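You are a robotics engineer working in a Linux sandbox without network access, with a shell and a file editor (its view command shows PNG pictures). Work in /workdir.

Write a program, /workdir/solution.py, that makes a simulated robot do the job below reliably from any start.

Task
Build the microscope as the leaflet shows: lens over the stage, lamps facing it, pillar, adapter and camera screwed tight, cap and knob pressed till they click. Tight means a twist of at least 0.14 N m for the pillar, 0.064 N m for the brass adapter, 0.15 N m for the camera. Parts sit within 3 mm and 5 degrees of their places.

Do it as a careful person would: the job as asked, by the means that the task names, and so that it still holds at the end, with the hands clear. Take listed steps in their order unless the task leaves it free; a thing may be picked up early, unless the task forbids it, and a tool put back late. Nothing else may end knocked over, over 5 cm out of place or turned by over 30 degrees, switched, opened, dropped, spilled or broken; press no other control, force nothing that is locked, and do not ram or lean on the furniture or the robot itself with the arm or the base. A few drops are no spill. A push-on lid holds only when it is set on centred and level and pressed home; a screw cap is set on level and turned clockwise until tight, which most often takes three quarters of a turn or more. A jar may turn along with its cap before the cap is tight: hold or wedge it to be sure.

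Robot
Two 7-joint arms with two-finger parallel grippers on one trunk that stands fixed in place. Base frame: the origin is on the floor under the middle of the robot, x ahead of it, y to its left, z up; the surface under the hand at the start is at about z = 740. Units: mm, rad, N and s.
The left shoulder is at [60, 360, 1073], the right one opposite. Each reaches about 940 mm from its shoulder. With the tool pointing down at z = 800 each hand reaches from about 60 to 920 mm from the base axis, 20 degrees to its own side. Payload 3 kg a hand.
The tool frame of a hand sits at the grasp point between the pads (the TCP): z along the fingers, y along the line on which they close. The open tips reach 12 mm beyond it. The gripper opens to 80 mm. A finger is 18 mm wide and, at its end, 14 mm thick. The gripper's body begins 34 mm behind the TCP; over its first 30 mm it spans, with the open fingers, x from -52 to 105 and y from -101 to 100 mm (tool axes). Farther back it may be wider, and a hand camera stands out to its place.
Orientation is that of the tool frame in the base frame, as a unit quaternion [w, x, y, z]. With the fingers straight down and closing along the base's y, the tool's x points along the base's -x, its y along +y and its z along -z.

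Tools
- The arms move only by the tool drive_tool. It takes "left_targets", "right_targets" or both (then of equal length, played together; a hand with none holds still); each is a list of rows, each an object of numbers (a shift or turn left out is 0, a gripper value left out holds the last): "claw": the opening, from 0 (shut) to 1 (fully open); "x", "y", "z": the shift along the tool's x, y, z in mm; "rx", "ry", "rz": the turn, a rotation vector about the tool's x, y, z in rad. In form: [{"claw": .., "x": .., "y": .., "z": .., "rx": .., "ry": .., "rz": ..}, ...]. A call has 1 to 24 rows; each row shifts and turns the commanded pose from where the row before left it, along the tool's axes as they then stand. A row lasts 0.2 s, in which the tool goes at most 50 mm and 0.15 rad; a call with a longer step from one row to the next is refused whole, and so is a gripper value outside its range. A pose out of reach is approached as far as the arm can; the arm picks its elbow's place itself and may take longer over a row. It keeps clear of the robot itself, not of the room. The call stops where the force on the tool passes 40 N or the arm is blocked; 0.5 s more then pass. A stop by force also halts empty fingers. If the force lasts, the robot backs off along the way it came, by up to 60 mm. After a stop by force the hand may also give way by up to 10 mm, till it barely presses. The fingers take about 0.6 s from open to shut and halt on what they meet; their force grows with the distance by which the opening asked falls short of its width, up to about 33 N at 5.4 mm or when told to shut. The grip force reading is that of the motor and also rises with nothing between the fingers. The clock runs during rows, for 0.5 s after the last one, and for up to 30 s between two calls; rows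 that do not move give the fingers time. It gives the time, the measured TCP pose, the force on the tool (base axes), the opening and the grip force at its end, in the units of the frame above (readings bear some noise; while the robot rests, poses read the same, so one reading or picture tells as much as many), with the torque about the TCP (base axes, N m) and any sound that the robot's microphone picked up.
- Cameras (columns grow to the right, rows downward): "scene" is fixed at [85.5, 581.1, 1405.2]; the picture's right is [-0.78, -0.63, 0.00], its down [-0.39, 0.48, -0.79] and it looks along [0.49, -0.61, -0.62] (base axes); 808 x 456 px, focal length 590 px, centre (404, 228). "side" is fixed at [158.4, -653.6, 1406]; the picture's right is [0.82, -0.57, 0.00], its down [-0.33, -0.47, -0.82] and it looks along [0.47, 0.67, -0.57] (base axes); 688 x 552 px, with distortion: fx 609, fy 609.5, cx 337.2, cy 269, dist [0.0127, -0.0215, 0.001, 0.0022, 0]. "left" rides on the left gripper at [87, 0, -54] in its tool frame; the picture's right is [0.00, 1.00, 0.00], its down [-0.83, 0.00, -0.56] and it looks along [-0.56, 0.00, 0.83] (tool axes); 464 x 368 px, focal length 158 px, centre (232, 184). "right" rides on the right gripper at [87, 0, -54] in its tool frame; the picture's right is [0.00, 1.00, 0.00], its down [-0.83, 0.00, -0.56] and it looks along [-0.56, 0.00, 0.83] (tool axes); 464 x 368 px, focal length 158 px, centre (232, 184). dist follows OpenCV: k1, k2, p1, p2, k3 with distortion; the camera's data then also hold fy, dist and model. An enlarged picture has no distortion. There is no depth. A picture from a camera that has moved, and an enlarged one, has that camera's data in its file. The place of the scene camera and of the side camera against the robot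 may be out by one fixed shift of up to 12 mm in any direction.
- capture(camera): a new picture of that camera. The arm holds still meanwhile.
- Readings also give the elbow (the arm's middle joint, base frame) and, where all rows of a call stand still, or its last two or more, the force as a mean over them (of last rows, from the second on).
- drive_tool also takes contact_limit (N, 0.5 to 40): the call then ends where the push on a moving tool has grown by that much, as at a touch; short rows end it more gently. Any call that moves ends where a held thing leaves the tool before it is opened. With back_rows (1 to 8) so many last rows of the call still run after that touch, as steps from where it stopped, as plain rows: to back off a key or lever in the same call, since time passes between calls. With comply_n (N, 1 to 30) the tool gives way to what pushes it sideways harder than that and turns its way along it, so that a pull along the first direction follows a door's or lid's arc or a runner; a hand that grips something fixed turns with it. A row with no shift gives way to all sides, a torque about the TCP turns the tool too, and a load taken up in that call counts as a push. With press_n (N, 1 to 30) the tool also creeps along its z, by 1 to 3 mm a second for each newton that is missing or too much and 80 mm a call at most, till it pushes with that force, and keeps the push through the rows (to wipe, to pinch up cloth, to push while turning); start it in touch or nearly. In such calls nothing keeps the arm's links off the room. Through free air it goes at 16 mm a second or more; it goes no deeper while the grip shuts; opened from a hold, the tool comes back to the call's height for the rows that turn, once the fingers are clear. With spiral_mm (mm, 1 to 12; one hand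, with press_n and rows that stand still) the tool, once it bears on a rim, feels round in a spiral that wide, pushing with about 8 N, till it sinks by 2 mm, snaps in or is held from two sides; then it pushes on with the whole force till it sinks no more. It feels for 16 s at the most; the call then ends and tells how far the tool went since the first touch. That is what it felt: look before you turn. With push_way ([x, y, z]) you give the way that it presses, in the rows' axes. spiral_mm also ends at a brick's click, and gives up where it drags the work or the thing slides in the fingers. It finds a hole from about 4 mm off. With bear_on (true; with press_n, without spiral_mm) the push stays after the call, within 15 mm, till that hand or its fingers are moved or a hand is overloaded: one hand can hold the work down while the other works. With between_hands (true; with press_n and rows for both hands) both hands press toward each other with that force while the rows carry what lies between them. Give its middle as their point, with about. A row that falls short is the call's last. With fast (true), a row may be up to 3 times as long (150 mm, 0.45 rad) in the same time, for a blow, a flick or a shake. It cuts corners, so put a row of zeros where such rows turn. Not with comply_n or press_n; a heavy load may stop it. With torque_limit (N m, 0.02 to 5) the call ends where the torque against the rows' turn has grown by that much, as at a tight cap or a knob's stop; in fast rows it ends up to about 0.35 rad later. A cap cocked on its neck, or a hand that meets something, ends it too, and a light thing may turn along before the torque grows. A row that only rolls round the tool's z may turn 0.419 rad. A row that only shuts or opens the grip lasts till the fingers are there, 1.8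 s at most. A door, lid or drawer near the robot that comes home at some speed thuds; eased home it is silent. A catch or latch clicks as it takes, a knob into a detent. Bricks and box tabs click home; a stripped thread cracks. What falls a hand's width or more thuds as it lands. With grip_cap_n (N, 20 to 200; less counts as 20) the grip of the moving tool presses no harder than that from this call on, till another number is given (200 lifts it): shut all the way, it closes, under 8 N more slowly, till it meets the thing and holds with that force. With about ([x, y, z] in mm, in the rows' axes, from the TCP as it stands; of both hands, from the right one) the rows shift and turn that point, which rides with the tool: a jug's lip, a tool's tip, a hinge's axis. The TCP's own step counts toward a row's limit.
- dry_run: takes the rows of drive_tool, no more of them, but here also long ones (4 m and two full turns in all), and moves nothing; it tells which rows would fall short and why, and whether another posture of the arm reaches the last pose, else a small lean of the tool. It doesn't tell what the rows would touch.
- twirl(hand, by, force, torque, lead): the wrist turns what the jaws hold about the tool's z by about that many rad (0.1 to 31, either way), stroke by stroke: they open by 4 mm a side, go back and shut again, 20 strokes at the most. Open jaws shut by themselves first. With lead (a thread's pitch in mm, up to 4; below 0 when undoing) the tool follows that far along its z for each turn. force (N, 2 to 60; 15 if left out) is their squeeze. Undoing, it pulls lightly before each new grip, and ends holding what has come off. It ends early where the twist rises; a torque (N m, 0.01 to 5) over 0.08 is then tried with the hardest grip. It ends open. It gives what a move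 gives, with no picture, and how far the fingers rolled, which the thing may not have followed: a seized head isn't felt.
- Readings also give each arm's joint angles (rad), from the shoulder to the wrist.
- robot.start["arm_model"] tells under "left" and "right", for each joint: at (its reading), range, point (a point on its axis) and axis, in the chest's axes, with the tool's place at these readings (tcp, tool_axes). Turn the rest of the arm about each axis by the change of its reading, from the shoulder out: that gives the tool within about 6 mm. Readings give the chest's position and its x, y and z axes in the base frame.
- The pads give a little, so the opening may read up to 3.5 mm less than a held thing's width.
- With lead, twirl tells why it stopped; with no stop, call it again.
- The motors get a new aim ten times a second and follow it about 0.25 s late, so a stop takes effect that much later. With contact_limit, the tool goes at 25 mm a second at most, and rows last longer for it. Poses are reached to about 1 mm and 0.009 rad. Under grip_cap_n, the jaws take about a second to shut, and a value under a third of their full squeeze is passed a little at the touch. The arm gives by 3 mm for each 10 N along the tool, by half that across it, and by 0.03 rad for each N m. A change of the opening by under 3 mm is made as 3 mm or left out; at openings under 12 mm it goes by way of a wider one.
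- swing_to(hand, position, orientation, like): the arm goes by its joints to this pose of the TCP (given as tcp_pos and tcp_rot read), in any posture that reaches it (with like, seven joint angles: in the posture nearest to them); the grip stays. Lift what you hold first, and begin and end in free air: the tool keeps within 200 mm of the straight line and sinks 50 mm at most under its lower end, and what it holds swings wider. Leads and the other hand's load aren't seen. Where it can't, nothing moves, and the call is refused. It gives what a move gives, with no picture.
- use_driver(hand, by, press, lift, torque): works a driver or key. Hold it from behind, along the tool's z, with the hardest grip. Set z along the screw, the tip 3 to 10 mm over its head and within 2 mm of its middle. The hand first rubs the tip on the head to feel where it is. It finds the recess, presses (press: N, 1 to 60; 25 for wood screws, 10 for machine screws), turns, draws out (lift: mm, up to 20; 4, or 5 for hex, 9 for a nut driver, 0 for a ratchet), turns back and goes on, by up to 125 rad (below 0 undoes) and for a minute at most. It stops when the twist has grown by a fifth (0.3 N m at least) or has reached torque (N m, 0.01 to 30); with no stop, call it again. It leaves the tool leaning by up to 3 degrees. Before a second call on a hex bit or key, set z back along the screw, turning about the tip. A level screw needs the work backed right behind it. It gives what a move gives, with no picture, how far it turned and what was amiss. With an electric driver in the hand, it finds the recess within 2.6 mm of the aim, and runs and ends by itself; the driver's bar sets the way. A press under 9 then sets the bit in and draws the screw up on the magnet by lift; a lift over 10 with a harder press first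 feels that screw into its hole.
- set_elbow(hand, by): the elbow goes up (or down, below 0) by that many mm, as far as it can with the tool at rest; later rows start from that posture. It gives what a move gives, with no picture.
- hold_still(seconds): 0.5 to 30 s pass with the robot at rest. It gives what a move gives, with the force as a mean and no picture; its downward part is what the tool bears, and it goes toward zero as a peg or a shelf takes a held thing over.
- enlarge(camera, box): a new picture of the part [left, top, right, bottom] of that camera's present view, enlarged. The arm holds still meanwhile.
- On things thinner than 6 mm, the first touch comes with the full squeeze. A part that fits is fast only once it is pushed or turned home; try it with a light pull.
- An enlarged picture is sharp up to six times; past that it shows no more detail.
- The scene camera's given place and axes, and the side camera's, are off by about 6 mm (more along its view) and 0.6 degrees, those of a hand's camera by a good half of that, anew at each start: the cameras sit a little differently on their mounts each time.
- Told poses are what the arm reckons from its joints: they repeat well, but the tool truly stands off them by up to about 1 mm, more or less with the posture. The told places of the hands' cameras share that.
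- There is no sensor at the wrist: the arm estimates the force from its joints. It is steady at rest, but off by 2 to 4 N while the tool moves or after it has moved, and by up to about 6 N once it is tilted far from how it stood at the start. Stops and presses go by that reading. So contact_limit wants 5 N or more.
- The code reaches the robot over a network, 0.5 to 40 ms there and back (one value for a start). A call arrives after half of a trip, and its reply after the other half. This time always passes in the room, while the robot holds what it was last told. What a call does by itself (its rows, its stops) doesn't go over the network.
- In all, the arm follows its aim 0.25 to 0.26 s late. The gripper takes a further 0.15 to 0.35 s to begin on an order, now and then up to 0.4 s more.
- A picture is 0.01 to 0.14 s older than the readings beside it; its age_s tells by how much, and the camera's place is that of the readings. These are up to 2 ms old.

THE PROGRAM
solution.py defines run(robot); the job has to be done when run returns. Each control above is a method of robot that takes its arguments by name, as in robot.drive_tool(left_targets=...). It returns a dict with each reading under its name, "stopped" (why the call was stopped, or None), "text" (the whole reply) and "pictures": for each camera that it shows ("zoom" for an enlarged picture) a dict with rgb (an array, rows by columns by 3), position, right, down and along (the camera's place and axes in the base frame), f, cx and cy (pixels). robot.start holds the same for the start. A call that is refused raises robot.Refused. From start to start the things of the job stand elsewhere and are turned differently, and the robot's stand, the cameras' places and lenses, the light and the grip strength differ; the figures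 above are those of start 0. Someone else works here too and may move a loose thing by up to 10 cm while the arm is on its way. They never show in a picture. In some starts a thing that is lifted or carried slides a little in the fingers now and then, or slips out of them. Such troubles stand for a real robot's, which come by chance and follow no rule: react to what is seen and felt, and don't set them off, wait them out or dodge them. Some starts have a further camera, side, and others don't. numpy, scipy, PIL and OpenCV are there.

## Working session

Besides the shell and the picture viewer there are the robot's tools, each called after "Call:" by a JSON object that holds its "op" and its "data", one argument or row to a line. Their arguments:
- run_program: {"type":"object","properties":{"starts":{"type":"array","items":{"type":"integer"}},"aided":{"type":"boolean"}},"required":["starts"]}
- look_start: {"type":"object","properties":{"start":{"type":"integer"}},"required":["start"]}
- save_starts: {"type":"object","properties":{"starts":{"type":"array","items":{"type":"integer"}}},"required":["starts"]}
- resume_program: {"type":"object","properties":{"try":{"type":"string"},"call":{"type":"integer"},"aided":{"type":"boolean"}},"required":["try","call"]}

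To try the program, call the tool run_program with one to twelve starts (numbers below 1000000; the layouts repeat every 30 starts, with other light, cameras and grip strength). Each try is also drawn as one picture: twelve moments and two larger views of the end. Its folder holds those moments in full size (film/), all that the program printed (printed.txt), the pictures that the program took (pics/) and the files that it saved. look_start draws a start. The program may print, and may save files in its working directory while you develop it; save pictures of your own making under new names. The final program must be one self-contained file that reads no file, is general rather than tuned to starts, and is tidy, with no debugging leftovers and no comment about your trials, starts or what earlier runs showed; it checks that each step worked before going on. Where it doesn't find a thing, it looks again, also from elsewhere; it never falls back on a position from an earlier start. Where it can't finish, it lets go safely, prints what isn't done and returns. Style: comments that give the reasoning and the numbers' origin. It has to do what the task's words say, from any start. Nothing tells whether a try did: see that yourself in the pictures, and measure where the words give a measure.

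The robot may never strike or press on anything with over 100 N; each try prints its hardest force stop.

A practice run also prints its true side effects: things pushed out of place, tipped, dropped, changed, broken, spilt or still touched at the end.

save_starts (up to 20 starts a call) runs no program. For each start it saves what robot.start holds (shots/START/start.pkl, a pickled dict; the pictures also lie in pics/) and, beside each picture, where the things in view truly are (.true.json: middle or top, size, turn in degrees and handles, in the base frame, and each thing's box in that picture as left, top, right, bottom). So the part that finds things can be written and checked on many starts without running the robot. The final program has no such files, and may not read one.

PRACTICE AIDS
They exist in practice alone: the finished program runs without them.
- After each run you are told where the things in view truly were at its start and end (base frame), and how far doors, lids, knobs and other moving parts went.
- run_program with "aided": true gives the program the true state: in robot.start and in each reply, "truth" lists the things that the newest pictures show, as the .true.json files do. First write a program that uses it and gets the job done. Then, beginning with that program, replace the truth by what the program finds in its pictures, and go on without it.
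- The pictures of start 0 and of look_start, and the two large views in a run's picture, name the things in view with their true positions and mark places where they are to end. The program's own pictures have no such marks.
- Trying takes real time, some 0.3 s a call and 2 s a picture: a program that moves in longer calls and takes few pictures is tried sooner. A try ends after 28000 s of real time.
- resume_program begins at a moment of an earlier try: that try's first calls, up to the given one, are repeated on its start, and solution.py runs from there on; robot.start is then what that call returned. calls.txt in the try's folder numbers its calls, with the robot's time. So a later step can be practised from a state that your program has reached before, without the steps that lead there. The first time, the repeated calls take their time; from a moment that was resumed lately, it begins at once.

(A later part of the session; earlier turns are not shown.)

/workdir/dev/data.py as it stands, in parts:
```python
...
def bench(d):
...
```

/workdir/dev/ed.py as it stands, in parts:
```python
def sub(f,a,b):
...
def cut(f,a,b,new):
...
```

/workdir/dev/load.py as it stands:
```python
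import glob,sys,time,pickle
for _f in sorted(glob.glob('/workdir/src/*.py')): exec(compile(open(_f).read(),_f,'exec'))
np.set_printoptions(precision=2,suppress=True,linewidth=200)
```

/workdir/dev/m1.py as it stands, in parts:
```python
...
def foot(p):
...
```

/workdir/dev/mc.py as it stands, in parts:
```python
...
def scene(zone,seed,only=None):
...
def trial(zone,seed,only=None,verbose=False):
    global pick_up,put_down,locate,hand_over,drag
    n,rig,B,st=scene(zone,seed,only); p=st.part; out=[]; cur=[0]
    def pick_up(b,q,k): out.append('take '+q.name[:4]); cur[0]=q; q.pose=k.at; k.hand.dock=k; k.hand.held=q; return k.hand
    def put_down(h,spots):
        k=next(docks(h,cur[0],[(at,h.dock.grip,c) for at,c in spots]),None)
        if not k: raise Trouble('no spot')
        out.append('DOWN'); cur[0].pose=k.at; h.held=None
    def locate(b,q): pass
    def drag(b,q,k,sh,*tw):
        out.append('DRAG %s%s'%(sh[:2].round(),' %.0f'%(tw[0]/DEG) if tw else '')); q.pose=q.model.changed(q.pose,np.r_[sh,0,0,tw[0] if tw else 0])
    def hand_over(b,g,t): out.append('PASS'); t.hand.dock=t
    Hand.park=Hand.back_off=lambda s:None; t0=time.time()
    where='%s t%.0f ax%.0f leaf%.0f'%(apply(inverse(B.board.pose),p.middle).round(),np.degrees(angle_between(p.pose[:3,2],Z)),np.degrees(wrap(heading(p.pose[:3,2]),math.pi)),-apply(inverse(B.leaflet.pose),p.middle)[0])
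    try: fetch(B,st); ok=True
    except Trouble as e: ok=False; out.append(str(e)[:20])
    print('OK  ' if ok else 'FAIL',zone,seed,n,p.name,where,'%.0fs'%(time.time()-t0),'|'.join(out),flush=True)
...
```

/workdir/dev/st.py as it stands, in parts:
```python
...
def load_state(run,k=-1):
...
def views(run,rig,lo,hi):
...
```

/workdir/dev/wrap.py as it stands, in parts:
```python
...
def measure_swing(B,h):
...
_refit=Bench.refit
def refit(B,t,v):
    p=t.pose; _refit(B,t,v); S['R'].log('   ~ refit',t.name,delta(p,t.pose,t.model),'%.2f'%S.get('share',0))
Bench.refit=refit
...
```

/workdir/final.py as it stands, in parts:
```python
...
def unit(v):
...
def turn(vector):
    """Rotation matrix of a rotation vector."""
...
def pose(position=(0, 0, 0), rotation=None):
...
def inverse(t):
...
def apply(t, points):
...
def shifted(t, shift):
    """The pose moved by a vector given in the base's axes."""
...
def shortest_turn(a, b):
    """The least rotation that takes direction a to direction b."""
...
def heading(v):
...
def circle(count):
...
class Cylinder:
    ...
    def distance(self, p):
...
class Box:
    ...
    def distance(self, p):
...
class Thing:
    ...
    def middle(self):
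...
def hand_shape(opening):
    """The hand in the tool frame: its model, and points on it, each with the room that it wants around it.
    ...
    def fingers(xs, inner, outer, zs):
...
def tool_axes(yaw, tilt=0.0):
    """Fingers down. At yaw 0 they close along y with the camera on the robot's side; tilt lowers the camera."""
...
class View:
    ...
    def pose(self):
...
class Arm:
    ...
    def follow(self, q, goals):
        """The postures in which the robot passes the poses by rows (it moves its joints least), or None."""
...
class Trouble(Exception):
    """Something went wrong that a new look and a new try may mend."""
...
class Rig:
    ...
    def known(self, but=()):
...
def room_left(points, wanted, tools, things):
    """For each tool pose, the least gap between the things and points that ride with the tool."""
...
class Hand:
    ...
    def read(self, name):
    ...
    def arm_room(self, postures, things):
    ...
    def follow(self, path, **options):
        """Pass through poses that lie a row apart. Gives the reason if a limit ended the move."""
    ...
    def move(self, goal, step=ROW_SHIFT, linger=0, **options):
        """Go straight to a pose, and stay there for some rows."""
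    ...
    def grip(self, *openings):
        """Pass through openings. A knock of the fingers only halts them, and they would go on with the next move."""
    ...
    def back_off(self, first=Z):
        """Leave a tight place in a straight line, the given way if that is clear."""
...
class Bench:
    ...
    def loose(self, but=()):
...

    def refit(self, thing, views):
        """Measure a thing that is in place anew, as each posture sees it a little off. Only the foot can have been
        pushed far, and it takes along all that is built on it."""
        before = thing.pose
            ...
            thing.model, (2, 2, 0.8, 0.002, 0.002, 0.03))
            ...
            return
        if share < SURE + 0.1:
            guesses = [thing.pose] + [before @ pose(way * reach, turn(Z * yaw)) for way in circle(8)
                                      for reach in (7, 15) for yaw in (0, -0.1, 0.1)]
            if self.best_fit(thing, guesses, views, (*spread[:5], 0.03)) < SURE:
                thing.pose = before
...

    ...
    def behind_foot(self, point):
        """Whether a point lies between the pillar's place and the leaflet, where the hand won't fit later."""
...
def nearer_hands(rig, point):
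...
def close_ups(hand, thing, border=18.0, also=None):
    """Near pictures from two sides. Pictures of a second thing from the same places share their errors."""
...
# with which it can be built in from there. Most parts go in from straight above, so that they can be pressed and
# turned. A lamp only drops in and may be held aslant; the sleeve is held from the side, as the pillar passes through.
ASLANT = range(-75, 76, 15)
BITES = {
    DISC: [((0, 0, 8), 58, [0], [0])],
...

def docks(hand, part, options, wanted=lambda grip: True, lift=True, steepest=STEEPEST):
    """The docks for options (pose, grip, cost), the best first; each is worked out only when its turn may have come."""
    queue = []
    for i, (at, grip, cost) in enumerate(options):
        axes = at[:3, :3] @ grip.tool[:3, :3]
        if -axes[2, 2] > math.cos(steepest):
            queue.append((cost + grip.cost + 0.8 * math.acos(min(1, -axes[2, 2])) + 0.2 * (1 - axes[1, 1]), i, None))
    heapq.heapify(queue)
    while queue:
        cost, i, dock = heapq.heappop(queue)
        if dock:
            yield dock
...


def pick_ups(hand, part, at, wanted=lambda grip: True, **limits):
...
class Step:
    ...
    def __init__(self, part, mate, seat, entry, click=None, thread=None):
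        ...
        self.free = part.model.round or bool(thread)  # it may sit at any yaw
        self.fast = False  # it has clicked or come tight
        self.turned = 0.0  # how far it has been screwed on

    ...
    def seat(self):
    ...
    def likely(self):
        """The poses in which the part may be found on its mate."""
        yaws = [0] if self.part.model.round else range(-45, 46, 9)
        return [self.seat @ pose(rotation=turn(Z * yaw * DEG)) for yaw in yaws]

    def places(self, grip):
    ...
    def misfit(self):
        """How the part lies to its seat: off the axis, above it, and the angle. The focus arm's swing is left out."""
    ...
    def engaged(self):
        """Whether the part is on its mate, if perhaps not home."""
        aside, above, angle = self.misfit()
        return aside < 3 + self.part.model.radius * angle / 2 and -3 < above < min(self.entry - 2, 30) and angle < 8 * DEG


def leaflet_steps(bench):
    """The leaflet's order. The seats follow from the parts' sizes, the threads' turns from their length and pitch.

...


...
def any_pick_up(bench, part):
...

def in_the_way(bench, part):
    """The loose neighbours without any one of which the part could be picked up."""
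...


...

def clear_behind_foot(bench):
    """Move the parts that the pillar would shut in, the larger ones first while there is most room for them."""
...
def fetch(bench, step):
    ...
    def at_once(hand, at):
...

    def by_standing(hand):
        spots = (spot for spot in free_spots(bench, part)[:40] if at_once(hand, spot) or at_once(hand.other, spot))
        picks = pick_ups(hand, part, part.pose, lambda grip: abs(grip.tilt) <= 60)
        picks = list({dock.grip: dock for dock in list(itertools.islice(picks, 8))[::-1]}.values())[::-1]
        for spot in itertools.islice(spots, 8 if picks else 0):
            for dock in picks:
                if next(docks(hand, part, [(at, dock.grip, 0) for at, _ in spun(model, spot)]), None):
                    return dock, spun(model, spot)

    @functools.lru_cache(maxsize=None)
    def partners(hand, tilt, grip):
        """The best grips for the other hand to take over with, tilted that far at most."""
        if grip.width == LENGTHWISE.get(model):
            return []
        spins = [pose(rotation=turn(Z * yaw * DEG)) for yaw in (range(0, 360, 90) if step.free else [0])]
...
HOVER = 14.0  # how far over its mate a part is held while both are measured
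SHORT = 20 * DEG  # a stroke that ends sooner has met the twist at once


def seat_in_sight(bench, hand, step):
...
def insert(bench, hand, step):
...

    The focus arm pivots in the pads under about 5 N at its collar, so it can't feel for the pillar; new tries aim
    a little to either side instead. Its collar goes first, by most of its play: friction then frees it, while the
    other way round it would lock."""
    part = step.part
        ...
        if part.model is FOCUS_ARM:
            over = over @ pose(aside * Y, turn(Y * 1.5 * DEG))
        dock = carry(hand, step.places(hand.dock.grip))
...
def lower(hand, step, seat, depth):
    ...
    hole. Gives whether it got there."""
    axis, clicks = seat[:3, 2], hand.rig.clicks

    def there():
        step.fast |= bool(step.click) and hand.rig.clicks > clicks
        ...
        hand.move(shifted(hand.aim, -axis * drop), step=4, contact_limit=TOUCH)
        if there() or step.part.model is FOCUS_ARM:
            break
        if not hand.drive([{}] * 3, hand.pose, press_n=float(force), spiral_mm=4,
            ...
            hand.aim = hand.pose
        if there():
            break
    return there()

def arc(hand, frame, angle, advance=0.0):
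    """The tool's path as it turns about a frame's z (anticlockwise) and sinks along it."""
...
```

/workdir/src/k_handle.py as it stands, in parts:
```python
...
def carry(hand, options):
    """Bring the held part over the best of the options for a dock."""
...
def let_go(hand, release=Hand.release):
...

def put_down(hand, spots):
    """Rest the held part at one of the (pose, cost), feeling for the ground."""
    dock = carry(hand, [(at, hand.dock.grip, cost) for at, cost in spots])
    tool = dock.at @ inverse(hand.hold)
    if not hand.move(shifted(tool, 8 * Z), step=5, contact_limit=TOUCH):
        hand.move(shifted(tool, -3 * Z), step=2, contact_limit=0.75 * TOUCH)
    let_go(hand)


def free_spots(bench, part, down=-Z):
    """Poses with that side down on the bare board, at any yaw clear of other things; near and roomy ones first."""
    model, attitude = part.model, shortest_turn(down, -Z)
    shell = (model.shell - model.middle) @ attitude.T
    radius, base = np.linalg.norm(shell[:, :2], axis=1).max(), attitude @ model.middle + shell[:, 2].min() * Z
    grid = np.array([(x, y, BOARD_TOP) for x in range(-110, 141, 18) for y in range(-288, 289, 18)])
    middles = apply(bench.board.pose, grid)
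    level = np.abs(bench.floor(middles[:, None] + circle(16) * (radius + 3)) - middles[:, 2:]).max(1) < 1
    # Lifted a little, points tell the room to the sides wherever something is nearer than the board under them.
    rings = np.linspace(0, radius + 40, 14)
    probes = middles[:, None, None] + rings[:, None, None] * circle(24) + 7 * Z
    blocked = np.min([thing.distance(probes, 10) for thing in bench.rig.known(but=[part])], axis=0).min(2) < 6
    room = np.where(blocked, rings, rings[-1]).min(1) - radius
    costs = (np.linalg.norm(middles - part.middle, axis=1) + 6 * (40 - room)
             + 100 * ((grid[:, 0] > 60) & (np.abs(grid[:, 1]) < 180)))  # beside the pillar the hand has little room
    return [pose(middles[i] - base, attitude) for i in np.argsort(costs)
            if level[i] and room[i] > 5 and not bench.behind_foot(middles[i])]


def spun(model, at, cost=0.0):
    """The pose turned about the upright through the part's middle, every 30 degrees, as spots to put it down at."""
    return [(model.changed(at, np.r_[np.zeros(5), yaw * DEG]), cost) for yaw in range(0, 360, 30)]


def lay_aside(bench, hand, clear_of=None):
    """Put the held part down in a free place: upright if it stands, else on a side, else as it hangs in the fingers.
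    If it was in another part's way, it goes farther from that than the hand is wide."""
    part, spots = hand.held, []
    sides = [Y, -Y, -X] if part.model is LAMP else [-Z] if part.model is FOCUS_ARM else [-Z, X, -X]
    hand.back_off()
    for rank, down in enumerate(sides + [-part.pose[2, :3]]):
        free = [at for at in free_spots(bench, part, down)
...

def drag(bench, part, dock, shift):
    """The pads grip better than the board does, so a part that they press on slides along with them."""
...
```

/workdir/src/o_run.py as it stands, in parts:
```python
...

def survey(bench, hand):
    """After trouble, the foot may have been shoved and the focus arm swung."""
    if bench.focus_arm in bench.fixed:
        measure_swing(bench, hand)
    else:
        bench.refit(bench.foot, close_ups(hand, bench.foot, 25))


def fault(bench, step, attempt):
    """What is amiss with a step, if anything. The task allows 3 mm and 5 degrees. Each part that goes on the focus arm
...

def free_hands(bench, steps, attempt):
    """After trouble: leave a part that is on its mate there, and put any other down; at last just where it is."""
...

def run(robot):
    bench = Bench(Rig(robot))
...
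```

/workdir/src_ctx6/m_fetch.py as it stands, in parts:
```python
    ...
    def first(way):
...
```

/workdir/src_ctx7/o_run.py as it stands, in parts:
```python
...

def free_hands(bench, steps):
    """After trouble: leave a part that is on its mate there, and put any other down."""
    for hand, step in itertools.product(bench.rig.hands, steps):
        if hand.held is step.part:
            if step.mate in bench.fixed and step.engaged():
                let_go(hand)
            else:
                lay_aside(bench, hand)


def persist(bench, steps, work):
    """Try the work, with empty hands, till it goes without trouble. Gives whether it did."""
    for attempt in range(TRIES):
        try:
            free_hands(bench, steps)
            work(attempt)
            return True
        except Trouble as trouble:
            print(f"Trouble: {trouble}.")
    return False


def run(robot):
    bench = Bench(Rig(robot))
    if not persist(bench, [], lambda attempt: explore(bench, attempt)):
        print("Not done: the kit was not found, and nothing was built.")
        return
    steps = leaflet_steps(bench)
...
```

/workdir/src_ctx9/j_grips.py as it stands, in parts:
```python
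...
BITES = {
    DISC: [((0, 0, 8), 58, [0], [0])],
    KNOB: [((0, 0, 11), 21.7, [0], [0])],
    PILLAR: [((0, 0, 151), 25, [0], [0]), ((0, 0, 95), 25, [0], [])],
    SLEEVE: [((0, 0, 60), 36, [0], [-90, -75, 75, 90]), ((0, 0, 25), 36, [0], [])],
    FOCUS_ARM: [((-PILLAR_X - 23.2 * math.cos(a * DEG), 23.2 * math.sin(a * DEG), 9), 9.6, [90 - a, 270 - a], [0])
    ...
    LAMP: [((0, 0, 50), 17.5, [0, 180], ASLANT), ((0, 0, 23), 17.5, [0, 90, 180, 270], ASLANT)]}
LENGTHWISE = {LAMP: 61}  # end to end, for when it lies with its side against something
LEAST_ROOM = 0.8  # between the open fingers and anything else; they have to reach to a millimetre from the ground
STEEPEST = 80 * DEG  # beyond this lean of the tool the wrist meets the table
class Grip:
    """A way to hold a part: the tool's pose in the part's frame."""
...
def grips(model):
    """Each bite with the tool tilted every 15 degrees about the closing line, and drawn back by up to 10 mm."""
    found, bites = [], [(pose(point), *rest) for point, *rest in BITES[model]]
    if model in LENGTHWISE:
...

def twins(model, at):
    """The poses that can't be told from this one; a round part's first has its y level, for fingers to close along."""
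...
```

```bash
cd /workdir && cp -r src src_ctx10 && cat dev/ed.py && cat > /tmp/e1.py <<'EOF'
exec(open('/workdir/dev/ed.py').read())
# ---- grips end to end
sub('j_','''LENGTHWISE = {LAMP: 61}  # end to end, for when it lies with its side against something
''','''# Bites from end to end, for when a part lies with its side against something: a point between the pads, and the length.
LENGTHWISE = {LAMP: ((0, 0, 30.5), 61), SLEEVE: ((10, 0, 35), 70), LENS: ((0, 0, 36.5), 73), ADAPTER: ((3, 0, 18), 36),
              KNOB: ((0, 0, 8.5), 17), CAP: ((3, 0, 7), 14), CAMERA: ((0, 0, 23), 46), DISC: ((10, 0, 5.5), 11)}
''')
cut('j_','''    found, bites = [], [(pose(point), *rest)''','''def twins(''','''    found, all_round = [], range(-165, 181, 15)
    bites = [(pose(point), *rest, all_round) for point, *rest in BITES[model]]
    if model in LENGTHWISE:  # for a round part one tilt stands for all
        point, length = LENGTHWISE[model]
        bites.append((pose(point, ACROSS), length, [0, 180], [], [-90, 90] if model.round else all_round))
    for frame, width, yaws, building, tilts in bites:
        _, hand, wanted = hand_shape(round(width + 2))
        for yaw, tilt, back in itertools.product(yaws, tilts, (0, 2.5, 5, 7.5, 10)):
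            tool = frame @ pose(rotation=tool_axes(yaw * DEG, tilt * DEG)) @ pose(-back * Z)
            if (model.distance(apply(tool, hand)) - wanted).min() > 0:
                found.append(Grip(tool, width, tilt, 0.04 * abs(back - 4), tilt in building))
    return found


''')
EOF
python3 /tmp/e1.py && sed -n 14,48p src/j_grips.py && python3 - <<'EOF'
exec(open('/workdir/dev/st.py').read())
for n,m in KIT:
    if m in LENGTHWISE:
        G=[g for g in grips(m) if abs(g.tool[2,1])>0.9]
        print(n,len(grips(m)),len(G),[(g.tilt,g.tool[:3,3].round().tolist(),g.tool[:3,2].round().tolist()) for g in G if g.cost<0.05][:4])
EOF
```

```text
def sub(f,a,b):
    f='/workdir/src/'+f; import glob; f=glob.glob(f+'*')[0]; s=open(f).read(); assert s.count(a)==1,(f,s.count(a),a); open(f,'w').write(s.replace(a,b))
def cut(f,a,b,new):
    "replace from a up to (not including) b; b None = end"
    import glob; f=glob.glob('/workdir/src/'+f+'*')[0]; s=open(f).read(); assert s.count(a)==1,(f,s.count(a),a); i=s.index(a); j=len(s) if b is None else s.index(b,i+1); open(f,'w').write(s[:i]+new+s[j:])
    FOCUS_ARM: [((-PILLAR_X - 23.2 * math.cos(a * DEG), 23.2 * math.sin(a * DEG), 9), 9.6, [90 - a, 270 - a], [0])
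                for a in (30, -30)] + [((-36, 0, 16), 52, [0, 180], []), ((0, 0, 20), 42, [0, 180], [])],
    CAP: [((0, 0, 10), 30, [0], [0])],
    LENS: [((0, 0, 63), 50, [0], [0]), ((0, 0, 40), 39.8, [0], []), ((0, 0, 22), 39.8, [0], [])],
    ADAPTER: [((0, 0, 19), 34, [0], [0]), ((0, 0, 6), 34, [0], [])],
    CAMERA: [((0, 0, 32), 44, [0], [0]), ((0, 0, 19), 44, [0], [])],
    LAMP: [((0, 0, 50), 17.5, [0, 180], ASLANT), ((0, 0, 23), 17.5, [0, 90, 180, 270], ASLANT)]}
# Bites from end to end, for when a part lies with its side against something: a point between the pads, and the length.
LENGTHWISE = {LAMP: ((0, 0, 30.5), 61), SLEEVE: ((10, 0, 35), 70), LENS: ((0, 0, 36.5), 73), ADAPTER: ((3, 0, 18), 36),
              KNOB: ((0, 0, 8.5), 17), CAP: ((3, 0, 7), 14), CAMERA: ((0, 0, 23), 46), DISC: ((10, 0, 5.5), 11)}
LEAST_ROOM = 0.8  # between the open fingers and anything else; they have to reach to a millimetre from the ground
STEEPEST = 80 * DEG  # beyond this lean of the tool the wrist meets the table


class Grip:
    """A way to hold a part: the tool's pose in the part's frame."""

    def __init__(self, tool, width, tilt=0, cost=0.0, builds=False):
        self.tool, self.width, self.tilt, self.cost, self.builds = tool, width, tilt, cost, builds


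@functools.lru_cache(maxsize=None)
def grips(model):
    """Each bite with the tool tilted every 15 degrees about the closing line, and drawn back by up to 10 mm."""
    found, all_round = [], range(-165, 181, 15)
    bites = [(pose(point), *rest, all_round) for point, *rest in BITES[model]]
    if model in LENGTHWISE:  # for a round part one tilt stands for all
        point, length = LENGTHWISE[model]
        bites.append((pose(point, ACROSS), length, [0, 180], [], [-90, 90] if model.round else all_round))
    for frame, width, yaws, building, tilts in bites:
        _, hand, wanted = hand_shape(round(width + 2))
        for yaw, tilt, back in itertools.product(yaws, tilts, (0, 2.5, 5, 7.5, 10)):
            tool = frame @ pose(rotation=tool_axes(yaw * DEG, tilt * DEG)) @ pose(-back * Z)
            if (model.distance(apply(tool, hand)) - wanted).min() > 0:
                found.append(Grip(tool, width, tilt, 0.04 * abs(back - 4), tilt in building))
camera 463 240 [(-165, [1.0, 5.0, 23.0], [-0.0, -1.0, 0.0]), (-150, [2.0, 4.0, 23.0], [-0.0, -1.0, 0.0]), (-135, [4.0, 4.0, 23.0], [-1.0, -1.0, 0.0]), (-120, [4.0, 2.0, 23.0], [-1.0, -0.0, 0.0])]
cap 140 20 [(-90, [8.0, -0.0, 7.0], [-1.0, 0.0, -0.0]), (90, [-2.0, -0.0, 7.0], [1.0, 0.0, -0.0]), (-90, [-2.0, -0.0, 7.0], [1.0, 0.0, -0.0]), (90, [8.0, -0.0, 7.0], [-1.0, 0.0, 0.0])]
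adapter 256 20 [(-90, [8.0, -0.0, 18.0], [-1.0, 0.0, -0.0]), (90, [-2.0, -0.0, 18.0], [1.0, 0.0, -0.0]), (-90, [-2.0, -0.0, 18.0], [1.0, 0.0, -0.0]), (90, [8.0, -0.0, 18.0], [-1.0, 0.0, 0.0])]
disc 134 14 [(-90, [15.0, -0.0, 6.0], [-1.0, 0.0, -0.0]), (90, [15.0, -0.0, 5.0], [-1.0, 0.0, 0.0])]
lens 217 20 [(-90, [5.0, -0.0, 36.0], [-1.0, 0.0, -0.0]), (90, [-5.0, -0.0, 36.0], [1.0, 0.0, -0.0]), (-90, [-5.0, -0.0, 36.0], [1.0, 0.0, -0.0]), (90, [5.0, -0.0, 36.0], [-1.0, 0.0, 0.0])]
sleeve 186 20 [(-90, [15.0, -0.0, 35.0], [-1.0, 0.0, -0.0]), (90, [5.0, -0.0, 35.0], [1.0, 0.0, -0.0]), (-90, [5.0, -0.0, 35.0], [1.0, 0.0, -0.0]), (90, [15.0, -0.0, 35.0], [-1.0, 0.0, 0.0])]
lamp 780 240 [(-165, [1.0, 5.0, 30.0], [-0.0, -1.0, 0.0]), (-150, [2.0, 4.0, 30.0], [-0.0, -1.0, 0.0]), (-135, [4.0, 4.0, 30.0], [-1.0, -1.0, 0.0]), (-120, [4.0, 2.0, 30.0], [-1.0, -0.0, 0.0])]
lamp 780 240 [(-165, [1.0, 5.0, 30.0], [-0.0, -1.0, 0.0]), (-150, [2.0, 4.0, 30.0], [-0.0, -1.0, 0.0]), (-135, [4.0, 4.0, 30.0], [-1.0, -1.0, 0.0]), (-120, [4.0, 2.0, 30.0], [-1.0, -0.0, 0.0])]
knob 140 20 [(-90, [5.0, -0.0, 8.0], [-1.0, 0.0, -0.0]), (90, [-5.0, -0.0, 8.0], [1.0, 0.0, -0.0]), (-90, [-5.0, -0.0, 8.0], [1.0, 0.0, -0.0]), (90, [5.0, -0.0, 8.0], [-1.0, 0.0, 0.0])]
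```

```bash
cd /workdir && cat > /tmp/e2.py <<'EOF'
exec(open('/workdir/dev/ed.py').read())
sub('j_','''        bites.append((pose(point, ACROSS), length, [0, 180], [], [-90, 90] if model.round else all_round))
''','''        bites.append((pose(point, turn(Y * 90 * DEG)), length, [90, 270], [], [0] if model.round else all_round))
''')
sub('j_','''        self.tool, self.width, self.tilt, self.cost, self.builds = tool, width, tilt, cost, builds
''','''        self.lengthwise = abs(tool[2, 1]) > 0.7
        self.tool, self.width, self.tilt, self.builds = tool, width, tilt, builds
        self.cost = cost + 0.5 * self.lengthwise  # so held, a part can only be laid down again
''')
sub('j_','''# turned. A lamp only drops in and may be held aslant; the sleeve is held from the side, as the pillar passes through.
''','''# turned. A lamp only drops in and may be held aslant; the sleeve is held from the side, as the pillar passes through.
# The focus arm is pinched by the far wall of its ring, the one place that keeps the hand clear of the pillar.
''')
sub('m_','''        if grip.width == LENGTHWISE.get(model):
''','''        if grip.lengthwise:
''')
cut('m_','''    def by_standing(hand):''','''    @functools.lru_cache(maxsize=None)
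    def partners''','''    def by_standing(hand):
        spots = (spot for spot in free_spots(bench, part)[:40]
                 if at_once(hand, spot[0]) or at_once(hand.other, spot[0]))
        picks = pick_ups(hand, part, part.pose, lambda grip: abs(grip.tilt) <= 60 and not grip.lengthwise)
        picks = list({dock.grip: dock for dock in list(itertools.islice(picks, 8))[::-1]}.values())[::-1]
        for spot in itertools.islice(spots, 8 if picks else 0):
            for dock in picks:
                if next(docks(hand, part, [(at, dock.grip, 0) for at in spot]), None):
                    return dock, [(at, 0) for at in spot]

''')
cut('m_','''def in_the_way(bench, part):''','''def clear_behind_foot''','''def neighbours(bench, part):
    """The loose parts within a hand's breadth of it, the nearest first."""
    gaps = {other: part.distance(apply(other.pose, other.model.shell), 200).min() for other in bench.loose(but=[part])}
    return sorted((other for other, gap in gaps.items() if gap < 140), key=gaps.get)


def in_the_way(bench, part):
    """The neighbours without any one of which the part could be picked up."""
    for other in neighbours(bench, part):
        other.astray = True
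        freed, other.astray = any_pick_up(bench, part), False
        if freed:
            yield other


def remove_one(bench, part, others):
    """Lay the first of the others that can be picked up well away from the part. Gives whether there was one."""
    for other in others:
        locate(bench, other)
        if dock := any_pick_up(bench, other):
            lay_aside(bench, pick_up(bench, other, dock), clear_of=part)
            return True
    return False


def make_room(bench, part):
    """Lift the part to a freer place; else a neighbour that is in the way; else drag the part; else at least thin
    out its neighbours. Gives whether there was anything to do."""
    if dock := any_pick_up(bench, part):
        lay_aside(bench, pick_up(bench, part, dock))
    elif not remove_one(bench, part, in_the_way(bench, part)):
        if plan := find_drag(bench, part):
            drag(bench, part, *plan)
        else:
            return remove_one(bench, part, neighbours(bench, part))
    return True


''')
cut('k_','''def put_down(hand, spots):''','''def drag(bench''','''def put_down(hand, spots):
    """Rest the held part at one of the (pose, cost), feeling for the ground. If it has slid in, so that the
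    fingertips would come down first, it is let go a few millimetres higher."""
    dock = carry(hand, [(shifted(at, 6 * high * Z), hand.dock.grip, cost + 2 * high)
                        for at, cost in spots for high in (0, 1)])
    tool = dock.at @ inverse(hand.hold)
    if not hand.move(shifted(tool, 8 * Z), step=5, contact_limit=TOUCH):
        hand.move(shifted(tool, -7 * Z), step=2, contact_limit=0.75 * TOUCH)
    let_go(hand)


def free_spots(bench, part, down=-Z):
    """Places on the bare board for the part with that side down, near and roomy ones first. Each is a list of the
    poses, 30 degrees apart about the upright, in which it is clear of other things."""
    model, board, step, most = part.model, WORK_BOARD.solids[0], 3, 40
    grid = np.dstack(np.meshgrid(*[np.arange(-half, half, step) for half in board.half[:2]], board.half[2:]))
    grid = apply(board.frame, grid)
    ground = apply(bench.board.pose, grid)
    # Lifted a little, points tell where something is nearer to them than the board is.
    free = np.min([thing.distance(ground + 7 * Z, 10) for thing in bench.rig.known(but=[part])], axis=0) > 6
    gaps = np.minimum(step * cv2.distanceTransform(free.astype(np.uint8), cv2.DIST_L2, 3), most)
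    reach, poses, rooms = math.ceil(model.radius / step) + 2, [], []
    for yaw in range(0, 360, 30):
        attitude = turn(Z * yaw * DEG) @ shortest_turn(down, -Z)
        shell = (model.shell - model.middle) @ attitude.T
        outline = cv2.convexHull(np.round(shell[:, :2] / step).astype(np.int32) + reach)
        shadow = cv2.dilate(cv2.fillConvexPoly(np.zeros((2 * reach + 1,) * 2, np.uint8), outline, 1), None)
        rooms.append(cv2.erode(gaps, shadow, borderType=cv2.BORDER_CONSTANT, borderValue=0)[::6, ::6].ravel())
        poses.append(pose(-attitude @ model.middle - shell[:, 2].min() * Z, attitude))
    grid, ground, rooms = grid[::6, ::6].reshape(-1, 3), ground[::6, ::6].reshape(-1, 3), np.transpose(rooms)
    costs = (np.linalg.norm(ground - part.middle, axis=1) + 6 * (most - rooms.max(1))
             + 100 * ((grid[:, 0] > 60) & (np.abs(grid[:, 1]) < 180)))  # beside the pillar the hand has little room
    return [[bench.board.pose @ shifted(poses[k], grid[i]) for k in np.argsort(-rooms[i], kind="stable")
             if rooms[i, k] > max(2, rooms[i].max() - 12)]
            for i in np.argsort(costs) if rooms[i].max() > 2 and not bench.behind_foot(ground[i])]


def lay_aside(bench, hand, clear_of=None):
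    """Put the held part down in a free place: upright if it stands, else on a side, else as it hangs in the fingers.
    If it was in another part's way, it goes farther from that than the hand is wide."""
    part, spots = hand.held, []
    sides = [Y, -Y, -X] if part.model is LAMP else [-Z] if part.model is FOCUS_ARM else [-Z, X, -X]
    hand.back_off()
    for rank, down in enumerate(sides + [-part.pose[2, :3]]):
        free = [spot for spot in free_spots(bench, part, down)
                if not clear_of or np.linalg.norm(apply(spot[0], part.model.middle) - clear_of.middle) > 190]
        for i, spot in enumerate(free[:16] + free[16::8]):
            spots += [(at, 1.5 * min(rank, 1) + 3 * (rank == len(sides)) + 0.05 * i) for at in spot]
    put_down(hand, spots)


def drag_ways(bench, part):
    """All round, and along the leaflet. A round part on its side would roll from under the fingers, unless it goes
    along its axis."""
    axis, along = part.pose[:3, 2], bench.leaflet.pose[:3, 1]
    if part.model.round and abs(axis[2]) < 0.5:
        return unit([axis * (1, 1, 0), axis * (-1, -1, 0)])
    return [*circle(12), along, -along]


def find_drag(bench, part):
    """A dock for the fingertips on top of a part that lies too close to others to be gripped, and the shortest level
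    shift after which it could be. As dragging is rough, the shift goes a little farther."""
    model, at, things = part.model, part.pose, bench.rig.known(but=[part])
    shell = apply(at, model.shell)
    offs = np.linalg.norm((shell - part.middle)[:, :2], axis=1)
    top = np.append(part.middle[:2], shell[offs < offs.min() + 12, 2].max() + TIP + 3)
    presses = [(at, Grip(inverse(at) @ pose(top, tool_axes(yaw * DEG)), 0), 0) for yaw in range(-90, 91, 15)]
    for length, way in itertools.product((8, 20, 40, 65, 100, 140, 190, 250, 320), drag_ways(bench, part)):
        shift = way * (length + 15)
        path = np.array([shifted(at, share * shift) for share in np.linspace(0, 1, 12 + length // 10)])
        room = room_left(model.shell + 3 * at[2, :3], 0.0, path, things)  # lifted, so that the ground doesn't count
        x, y, _ = apply(inverse(bench.table.pose), top + shift)
        on_table = min(x - TABLE.low[0], TABLE.high[1] - y) > model.radius
        if room.min() < min(room[0], 1.5) - 1.5 or not on_table:
            continue
        for hand in nearer_hands(bench.rig, top):
            if not next(pick_ups(hand, part, shifted(at, way * length), steepest=20 * DEG), None):
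                continue
            for dock in docks(hand, part, presses, lift=False):
                tools = path @ dock.grip.tool
                postures = hand.arm.follow(dock.posture, tools)
                if postures is not None and min(hand.room(tools, things, 0).min(),
                                                hand.arm_room(postures, things).min()) > 1:
                    return dock, shift
    return None


''')
cut('o_','''def free_hands(bench, steps, attempt):''','''def run(robot)''','''def free_hands(bench, steps):
    """After trouble: leave a part that is on its mate there, and put any other down; at last just where it is."""
    for hand, step in itertools.product(bench.rig.hands, steps):
        if hand.held is step.part and step.mate in bench.fixed and step.engaged():
            let_go(hand, release_seated)
        for _ in range(3):
            if hand.held is step.part:
                with contextlib.suppress(Trouble):
                    lay_aside(bench, hand)
        if hand.held is step.part:
            hand.move(shifted(hand.aim, (TABLE_HEIGHT - hand.aim[2, 3]) * Z), step=5, contact_limit=TOUCH)
            let_go(hand)


def persist(bench, steps, work):
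    """Try the work, with empty hands, till it goes without trouble. Gives whether it did."""
    for attempt in range(TRIES):
        try:
            free_hands(bench, steps)
            work(attempt)
            return True
        except Trouble as trouble:
            print(f"Trouble: {trouble}.")
    return False


''')
EOF
python3 /tmp/e2.py && sed -i 's/    n,rig,B,st=scene(zone,seed,only); p=st.part/    sc=scene(zone,seed,only)\n    if not sc: return\n    n,rig,B,st=sc; p=st.part/' dev/mc.py && ls dev/worlds && export OMP_NUM_THREADS=1 && (timeout 500 python3 dev/plan.py b 28 2>&1 | cut -c1-400 | tail)
```

```text
30.pkl
31.pkl
32.pkl
33.pkl
34.pkl
37.pkl
38.pkl
39.pkl
41.pkl
44.pkl
46.pkl
47.pkl
52.pkl
54.pkl
56.pkl
57.pkl
59.pkl
65.pkl
  File "/workdir/dev/plan.py", line 71, in <module>
    if __name__=='__main__' and len(sys.argv)>2: main()
                                                 ~~~~^^
  File "/workdir/dev/plan.py", line 56, in main
    plan_all(*(world(ds[0]) if ds else load_world(n)),n,sys.argv[1]=='b')
                                       ~~~~~~~~~~^^^
  File "/workdir/dev/plan.py", line 20, in load_world
    start,P=pickle.load(open('/workdir/dev/worlds/%s.pkl'%n,'rb')); rig=Rig(Fake(start)); B=Bench(rig)
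                        ~~~~^^^^^^^^^^^^^^^^^^^^^^^^^^^^^^^^^^^^^
FileNotFoundError: [Errno 2] No such file or directory: '/workdir/dev/worlds/28.pkl'
```

```bash
cd /workdir && cat > /tmp/e3.py <<'EOF'
exec(open('/workdir/dev/ed.py').read())
sub('n_','''SHORT = 20 * DEG  # a stroke that ends sooner has met the twist at once
''','''SHORT = 20 * DEG  # a stroke that ends sooner has met the twist at once
COLLAR_FIRST = 1.5 * DEG  # most of the focus arm's play; friction then frees it, while the other way round it locks
''')
sub('n_','''    The focus arm pivots in the pads under about 5 N at its collar, so it can't feel for the pillar; new tries aim
    a little to either side instead. Its collar goes first, by most of its play: friction then frees it, while the
    other way round it would lock."""''','''    The focus arm pivots in the pads under about 5 N at its collar, so it can't feel for the pillar; new tries aim
    a little to either side instead."""''')
sub('n_','''turn(Y * 1.5 * DEG))''','''turn(Y * COLLAR_FIRST))''')
sub('n_','''    axis, clicks = seat[:3, 2], hand.rig.clicks

''','''    if step.part.model is FOCUS_ARM:
        return slide_down(hand, step, seat)
    axis, clicks = seat[:3, 2], hand.rig.clicks

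''')
sub('n_','''        if there() or step.part.model is FOCUS_ARM:
''','''        if there():
''')
sub('n_','''def arc(hand, frame''','''def slide_down(hand, step, seat):
    """Lower the focus arm along the pillar. Gives whether it got home, and not if it stopped on the pillar's top.
    Pulled back from farther down it would lock and lift the foot, so where it binds it is rocked and goes on."""
    axis = seat[:3, 2]
    for pitch, limit in ((1, 1), (1, 1), (0.2, 1), (1.8, 1.5), (1, 1.5), (-0.5, 1.5), (2.5, 2)):
        at = hand.aim @ hand.hold
        at = pose(at[:3, 3], shortest_turn(at[:3, 2], axis) @ at[:3, :3] @ turn(Y * pitch * COLLAR_FIRST))
        hand.move(at @ inverse(hand.hold))
        hand.move(shifted(hand.aim, -axis * (apply(inverse(seat), at[:3, 3])[2] + 2.5)), step=4,
                  contact_limit=limit * TOUCH)
        if not step.engaged():
            return False
        if apply(inverse(seat), step.part.pose[:3, 3])[2] < 2:
            return True
    raise Trouble("the focus arm binds on the pillar")


def arc(hand, frame''')
sub('l_','''        """Whether the part is on its mate, if perhaps not home."""
        aside, above, angle = self.misfit()
        return aside < 3 + self.part.model.radius * angle / 2 and -3 < above < min(self.entry - 2, 30) and angle < 8 * DEG
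''','''        """Whether the part is on its mate, if perhaps not home. The focus arm holds on once half its collar is on."""
        aside, above, angle = self.misfit()
        highest = self.entry - 25 if self.part.model is FOCUS_ARM else min(self.entry - 2, 30)
        return aside < 3 + self.part.model.radius * angle / 2 and -4 < above < highest and angle < 8 * DEG
''')
sub('l_','''        yaws = [0] if self.part.model.round else range(-45, 46, 9)
        return [self.seat @ pose(rotation=turn(Z * yaw * DEG)) for yaw in yaws]
''','''        yaws = [0] if self.part.model.round else range(-45, 46, 9)
        return [self.seat @ pose(rotation=turn(Z * yaw * DEG)) for yaw in yaws]
''')
sub('h_','''    def refit(self, thing, views):
        """Measure a thing that is in place anew, as each posture sees it a little off. Only the foot can have been
        pushed far, and it takes along all that is built on it."""''','''    def refit(self, thing, views, shoves=(7, 15)):
        """Measure a thing that is in place anew, as each posture sees it a little off. Only the foot can have been
        shoved, by about those distances, and it takes along all that is built on it."""''')
sub('h_','''for reach in (7, 15) for yaw''','''for reach in shoves for yaw''')
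sub('h_','''            guesses = [thing.pose] + [before @ pose(way * reach, turn(Z * yaw)) for way in circle(8)
                                      for reach in shoves for yaw in (0, -0.1, 0.1)]
''','''            guesses = [thing.pose] + [before @ pose(way * reach, turn(Z * yaw * (0.05 + reach / 250)))
                                      for reach in shoves for way in circle(max(8, reach // 2)) for yaw in (0, -1, 1)]
''')
cut('o_','''def survey(bench, hand):''','''def fault(''','''def survey(bench, hand):
    """After trouble, the foot may have been shoved and the focus arm swung."""
    bench.refit(bench.foot, close_ups(hand, bench.foot, 40), shoves=(7, 15, 24, 34, 45))
    if bench.focus_arm in bench.fixed:
        measure_swing(bench, hand)


''')
EOF
python3 /tmp/e3.py && sed -i 's/^def refit(B,t,v):/def refit(B,t,v,**k):/; s/_refit(B,t,v); S/_refit(B,t,v,**k); S/' dev/wrap.py && export OMP_NUM_THREADS=1 && python3 - <<'EOF'
exec(open('/workdir/dev/st.py').read())
import time
rig,B,steps=load_state('044_start161',689)
V=views('044_start161',rig,690,698); print([v.n for v in V])
p=B.foot.pose; t=time.time(); B.refit(B.foot,V,shoves=(7,15,24,34,45)); print(time.time()-t,(B.foot.pose-p)[:3,3],np.degrees(heading(B.foot.pose[:3,0])))
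EOF
grep -n -i 'foot\|base' runs/044_start161/*.json 2>/dev/null | head -3; ls runs/044_start161 | head -30 | tr '\n' ' '
```

```text
[695, 698]
7.951689958572388 [-29.36  -1.15   0.54] 4.912163175985836
calls.pkl calls.txt film film.png log.txt pics printed.txt solution.py state_0093.pkl state_0108.pkl state_0168.pkl state_0202.pkl state_0244.pkl state_0315.pkl state_0359.pkl state_0406.pkl state_0424.pkl state_0581.pkl state_0630.pkl state_0689.pkl state_0790.pkl state_0882.pkl state_0983.pkl state_1075.pkl state_1167.pkl state_1264.pkl state_1296.pkl truth.txt 
```

```bash
cd /workdir && cat > /tmp/e4.py <<'EOF'
exec(open('/workdir/dev/ed.py').read())
cut('l_','''        """Whether the part is on its mate, if perhaps not home.''','''def leaflet_steps''','''        """Whether the part is on its mate, if perhaps not home."""
        aside, above, angle = self.misfit()
        return aside < 3 + self.part.model.radius * angle / 2 and -4 < above < self.caught and angle < 8 * DEG


''')
sub('l_','''        self.fast = False  # it has''','''        # Under this height it can be let go: the focus arm with half its collar on, the others with little to fall.
        self.caught = entry - 25 if part.model is FOCUS_ARM else min(entry - 2, 30)
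        self.fast = False  # it has''')
sub('n_','''        if not step.engaged():
            return False
        if apply(inverse(seat), step.part.pose[:3, 3])[2] < 2:
            return True
''','''        height = apply(inverse(seat), step.part.pose[:3, 3])[2]
        if not 2 < height < step.caught:
            return height <= 2
''')
EOF
python3 /tmp/e4.py && export OMP_NUM_THREADS=1 && sed -i "s/def lay_aside/def lay_aside/" dev/mc.py && (timeout 280 python3 dev/plan.py b 30 57 2>&1 | cut -c1-300 | tail -12) & (cd /workdir; export OMP_NUM_THREADS=1; sleep 3; timeout 280 python3 dev/mc.py leaf 0 8 2>&1 | cut -c1-200); wait
```

```text
30 lamp [170. -14. -10.] t96 8.3s lamp take r tilt-60 z30 lean20 yaw-28 o14 c1.4 | DOWN r tilt-60 z30 lean30 yaw60 o14 c0.2 at [  73. -156.] t90 | lamp take r tilt90 z23 lean0 yaw-210 o14 c0.0 | PASS r tilt90 z23 lean65 yaw-266 o14 c1.2 > l tilt0 z55 lean35 yaw-165 o14 c1.4 at [587. -30. 866.] | put
30 pillar [113. 130.  72.] t0 0.4s lens take r tilt0 z68 lean0 yaw4 o14 c0.0 | DOWN r tilt0 z68 lean0 yaw-0 o14 c0.0 at [  43. -148.] t0 | pill take l tilt0 z156 lean0 yaw-0 o14 c0.0 | put l tilt0 z156 lean0 yaw-0 o14 c0.0 h0
57 lamp [-148. -145.  -11.] t72 12.8s lamp take r tilt-120 z18 lean48 yaw-178 o14 c3.6 | DOWN r tilt-120 z18 lean30 yaw30 o14 c0.0 at [ -25. -252.] t90 | lamp take r tilt-120 z18 lean30 yaw30 o14 c0.0 | PASS r tilt-120 z18 lean64 yaw-90 o14 c0.1 > l tilt0 z60 lean64 yaw-220 o14 c1.2 at [574. -41. 88
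```

```bash
cd /workdir && export OMP_NUM_THREADS=1 && cat > /tmp/p.py <<'EOF'
import sys; sys.argv=['x']
exec(open('/workdir/dev/mc.py').read())
import faulthandler; faulthandler.dump_traceback_later(100,exit=True)
for s in range(3):
    t=time.time(); sc=scene('leaf',s); print(s,sc and sc[3].part.name,time.time()-t,flush=True)
trial('leaf',0)
EOF
python3 /tmp/p.py 2>&1 | cut -c1-160 | head -30
```

```text
0 cap 0.026816129684448242
1 sleeve 0.02921271324157715
2 lamp 0.024338960647583008
Timeout (0:01:40)!
Thread 0x00007f0fc930a780 (most recent call first):
  File "/workdir/src/b_solids.py", line 94 in distance
  File "/workdir/src/b_solids.py", line 186 in distance
  File "/workdir/src/b_solids.py", line 262 in distance
  File "/workdir/src/f_hand.py", line 69 in room_left
  File "/workdir/src/f_hand.py", line 124 in room
  File "/workdir/src/j_grips.py", line 78 in find_dock
  File "/workdir/src/j_grips.py", line 111 in docks
  File "/workdir/src/k_handle.py", line 211 in find_drag
  File "/workdir/src/m_fetch.py", line 53 in make_room
  File "/workdir/src/m_fetch.py", line 122 in fetch
  File "<string>", line 42 in trial
  File "/tmp/p.py", line 6 in <module>
```

```bash
cd /workdir && cat > /tmp/e5.py <<'EOF'
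exec(open('/workdir/dev/ed.py').read())
cut('j_','''def docks(hand, part, options''','''    heapq.heapify(queue)''','''def docks(hand, part, options, wanted=lambda grip: True, lift=True, steepest=STEEPEST):
    """The docks for options (pose, grip, cost), the best first; each is worked out only when its turn may have come."""
    tools = np.reshape([at @ grip.tool for at, grip, _ in options], (-1, 4, 4))
    leans, widths = np.arccos(np.clip(-tools[:, 2, 2], -1, 1)), np.array([grip.width for _, grip, _ in options])
    hopeful = leans < steepest
    for width in set(widths[hopeful]):  # a few of the hand's points rule most of them out at little cost
        some, (_, points, room) = hopeful & (widths == width), hand_shape(round(min(width + 8, FULL_OPENING)))
        hopeful[some] = room_left(points[::23], room[::23], tools[some], hand.rig.known(but=[part])) >= LEAST_ROOM - 1
    queue = [(cost + grip.cost + 0.8 * leans[i] + 0.2 * (1 - tools[i, 1, 1]), i, None)
             for i, (_, grip, cost) in enumerate(options) if hopeful[i]]
''')
EOF
python3 /tmp/e5.py; export OMP_NUM_THREADS=1; python3 - <<'EOF'
exec(open('/workdir/dev/st.py').read())
print(len(hand_shape(40)[1]))
EOF
(timeout 250 python3 dev/mc.py leaf 0 4 2>&1 | cut -c1-200) & (timeout 250 python3 dev/mc.py leaf 4 6 2>&1 | cut -c1-200); wait
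```

```text
1190
FAIL leaf 4 54 camera [195. -55.  -1.] t180 ax-64 leaf50 29s there is no way to t
OK   leaf 5 52 lens [ 196. -196.   13.] t0 ax0 leaf113 0s take lens
OK   leaf 6 41 sleeve [207. 214.  -7.] t90 ax-47 leaf96 1s take slee
OK   leaf 7 65 focus arm [196. -86.  -8.] t0 ax0 leaf34 4s take adap|DOWN|take focu|DOWN|take focu
OK   leaf 8 52 knob [ 191. -107.  -13.] t90 ax-7 leaf98 3s take knob|DOWN|take knob|PASS
FAIL leaf 0 57 cap [198. -34. -17.] t180 ax15 leaf50 37s take lens|DOWN|there is no way to t
OK   leaf 1 41 sleeve [238. 155.  11.] t0 ax0 leaf52 1s take slee
OK   leaf 2 57 lamp [ 209. -138.   -7.] t90 ax67 leaf48 15s take lens|DOWN|take lamp|DOWN|take lamp|PASS
OK   leaf 3 56 disc [ 231. -179.  -18.] t180 ax-71 leaf45 1s take disc|PASS
```

```bash
cd /workdir && for f in runs/03[0-6]*/log.txt runs/044*/log.txt; do awk -v F=$(echo $f | cut -d/ -f2) '/\] take /{tk=$0} /left the tool/{sl=$0} /slipped out/{split(tk,a,"] "); split(sl,b,"] "); print F, substr(a[1],2), substr(a[2],6,34), "|", substr(b[1],2), substr(b[2],6,24); w=1; next} w&&/\] locate /{split($0,c,"] "); print "      ->", substr(c[2],8), c[3]; w=0}' $f; done | cut -c1-130 | paste - - | sed 's/  */ /g; s/\t//' | cut -c1-170
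```

```text
030_start30 100 t142 disc [492.4 124.3 762.1 | 110 t157 l [492.1 123.9 807.  -> disc [492.1 124.3 761.8 t0 -> 
030_start32 307 t503 knob [366.3 300.9 757.2 | 316 t526 l [366.5 302. 808.8 -> knob [366.6 301.6 756.9 t1 -> 
030_start65 236 t393 knob [490.7 385.1 757.4 | 246 t409 l [490.2 385.1 796.7 -> knob [490.5 384.2 757.1 t1 -> 
030_start65 438 t753 focus arm [479.9 300.4 765.6 | 449 t772 l [499.9 199.5 906.2 -> focus arm [495.5 225.4 765.4 t0 -> 
032_start64 101 t146 disc [443.6 125.2 761.8 | 113 t163 l [489.7 64.1 830.2 -> disc [475.1 87.9 753.9 t0 -> 
032_start64 628 t911 focus arm [557.4 235.8 765.2 | 640 t927 r [572. 196.5 794.2 -> focus arm [558.9 236.4 765.1 t0 -> 
033_start104 692 t1007 focus arm [514.7 274.9 765.7 | 704 t1026 l [526.4 242.1 808.4 -> focus arm [560.3 240.5 765.7 t0 -> 
033_start93 232 t327 lamp [ 678.7 -117.3 756.9 | 243 t343 l [ 686. -116.5 809.6 -> lamp [ 695.2 -138.9 756.7 t89 -> 
033_start93 638 t958 focus arm [758.1 444.8 765.1 | 652 t981 l [636.7 368.9 825.2 -> focus arm [669.1 375.5 764.7 t0 -> 
033_start97 1037 t1455 camera [505.2 -98.2 769.9 | 033_start98 556 t828 sleeve [679.4 333.4 782.4 | 566 t847 l [679.1 336.3 852.4
 -> sleeve [679.5 333. 782.7 t0 -> 033_start98 830 t1434 sleeve [ 548.6 -118.7 765. | 842 t1450 r [575.4 -89.4 820.6
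 -> sleeve [ 568.2 -109.8 765.8 t90 -> 033_start98 857 t1467 sleeve [ 568.2 -109.8 765.8 | 889 t1517 r [609.2 115.9 998.3
 -> sleeve [598.6 98.8 781.1 t90 -> 035_start98 558 t821 sleeve [679.5 333.4 782.6 | 568 t840 l [680.1 338.2 853.1
 -> sleeve [679.2 333.1 782. t0 -> 035_start98 821 t1200 lens [633.2 -45.2 770. | 834 t1222 r [657.3 -54. 861.1
 -> lens [655.5 -47.2 784.1 t0 -> 036_start133 728 t1026 adapter [ 697.9 -197.4 766. | 740 t1046 r [ 702.3 -195.5 977.3
 -> adapter [ 710.2 -185.3 766.2 t0 -> 036_start135 202 t270 lamp [ 337.6 -202.7 769.9 | 214 t288 r [ 364.7 -159.6 839.2
 -> lamp [ 376.5 -152.1 756.4 t90 -> 044_start161 99 t138 disc [542.9 124.6 761.4 | 108 t152 l [542.5 125.2 829.9
 -> disc [542.4 125.4 761. t1 -> 044_start161 412 t565 pillar [743.1 114.7 836.4 | 424 t581 l [719. -14.8 969.4
 -> pillar [728.3 -16. 860.4 t0 -> 044_start173 166 t231 lamp [ 554. -153.3 756.3 | 175 t251 r [ 545.9 -156.4 841.5
 -> lamp [ 553.4 -160.7 756.5 t90 -> 044_start173 648 t923 focus arm [579.5 199.3 765.4 | 657 t940 l [517.3 211.1 794.3
 -> focus arm [574.5 197.9 765.5 t0 -> 
```

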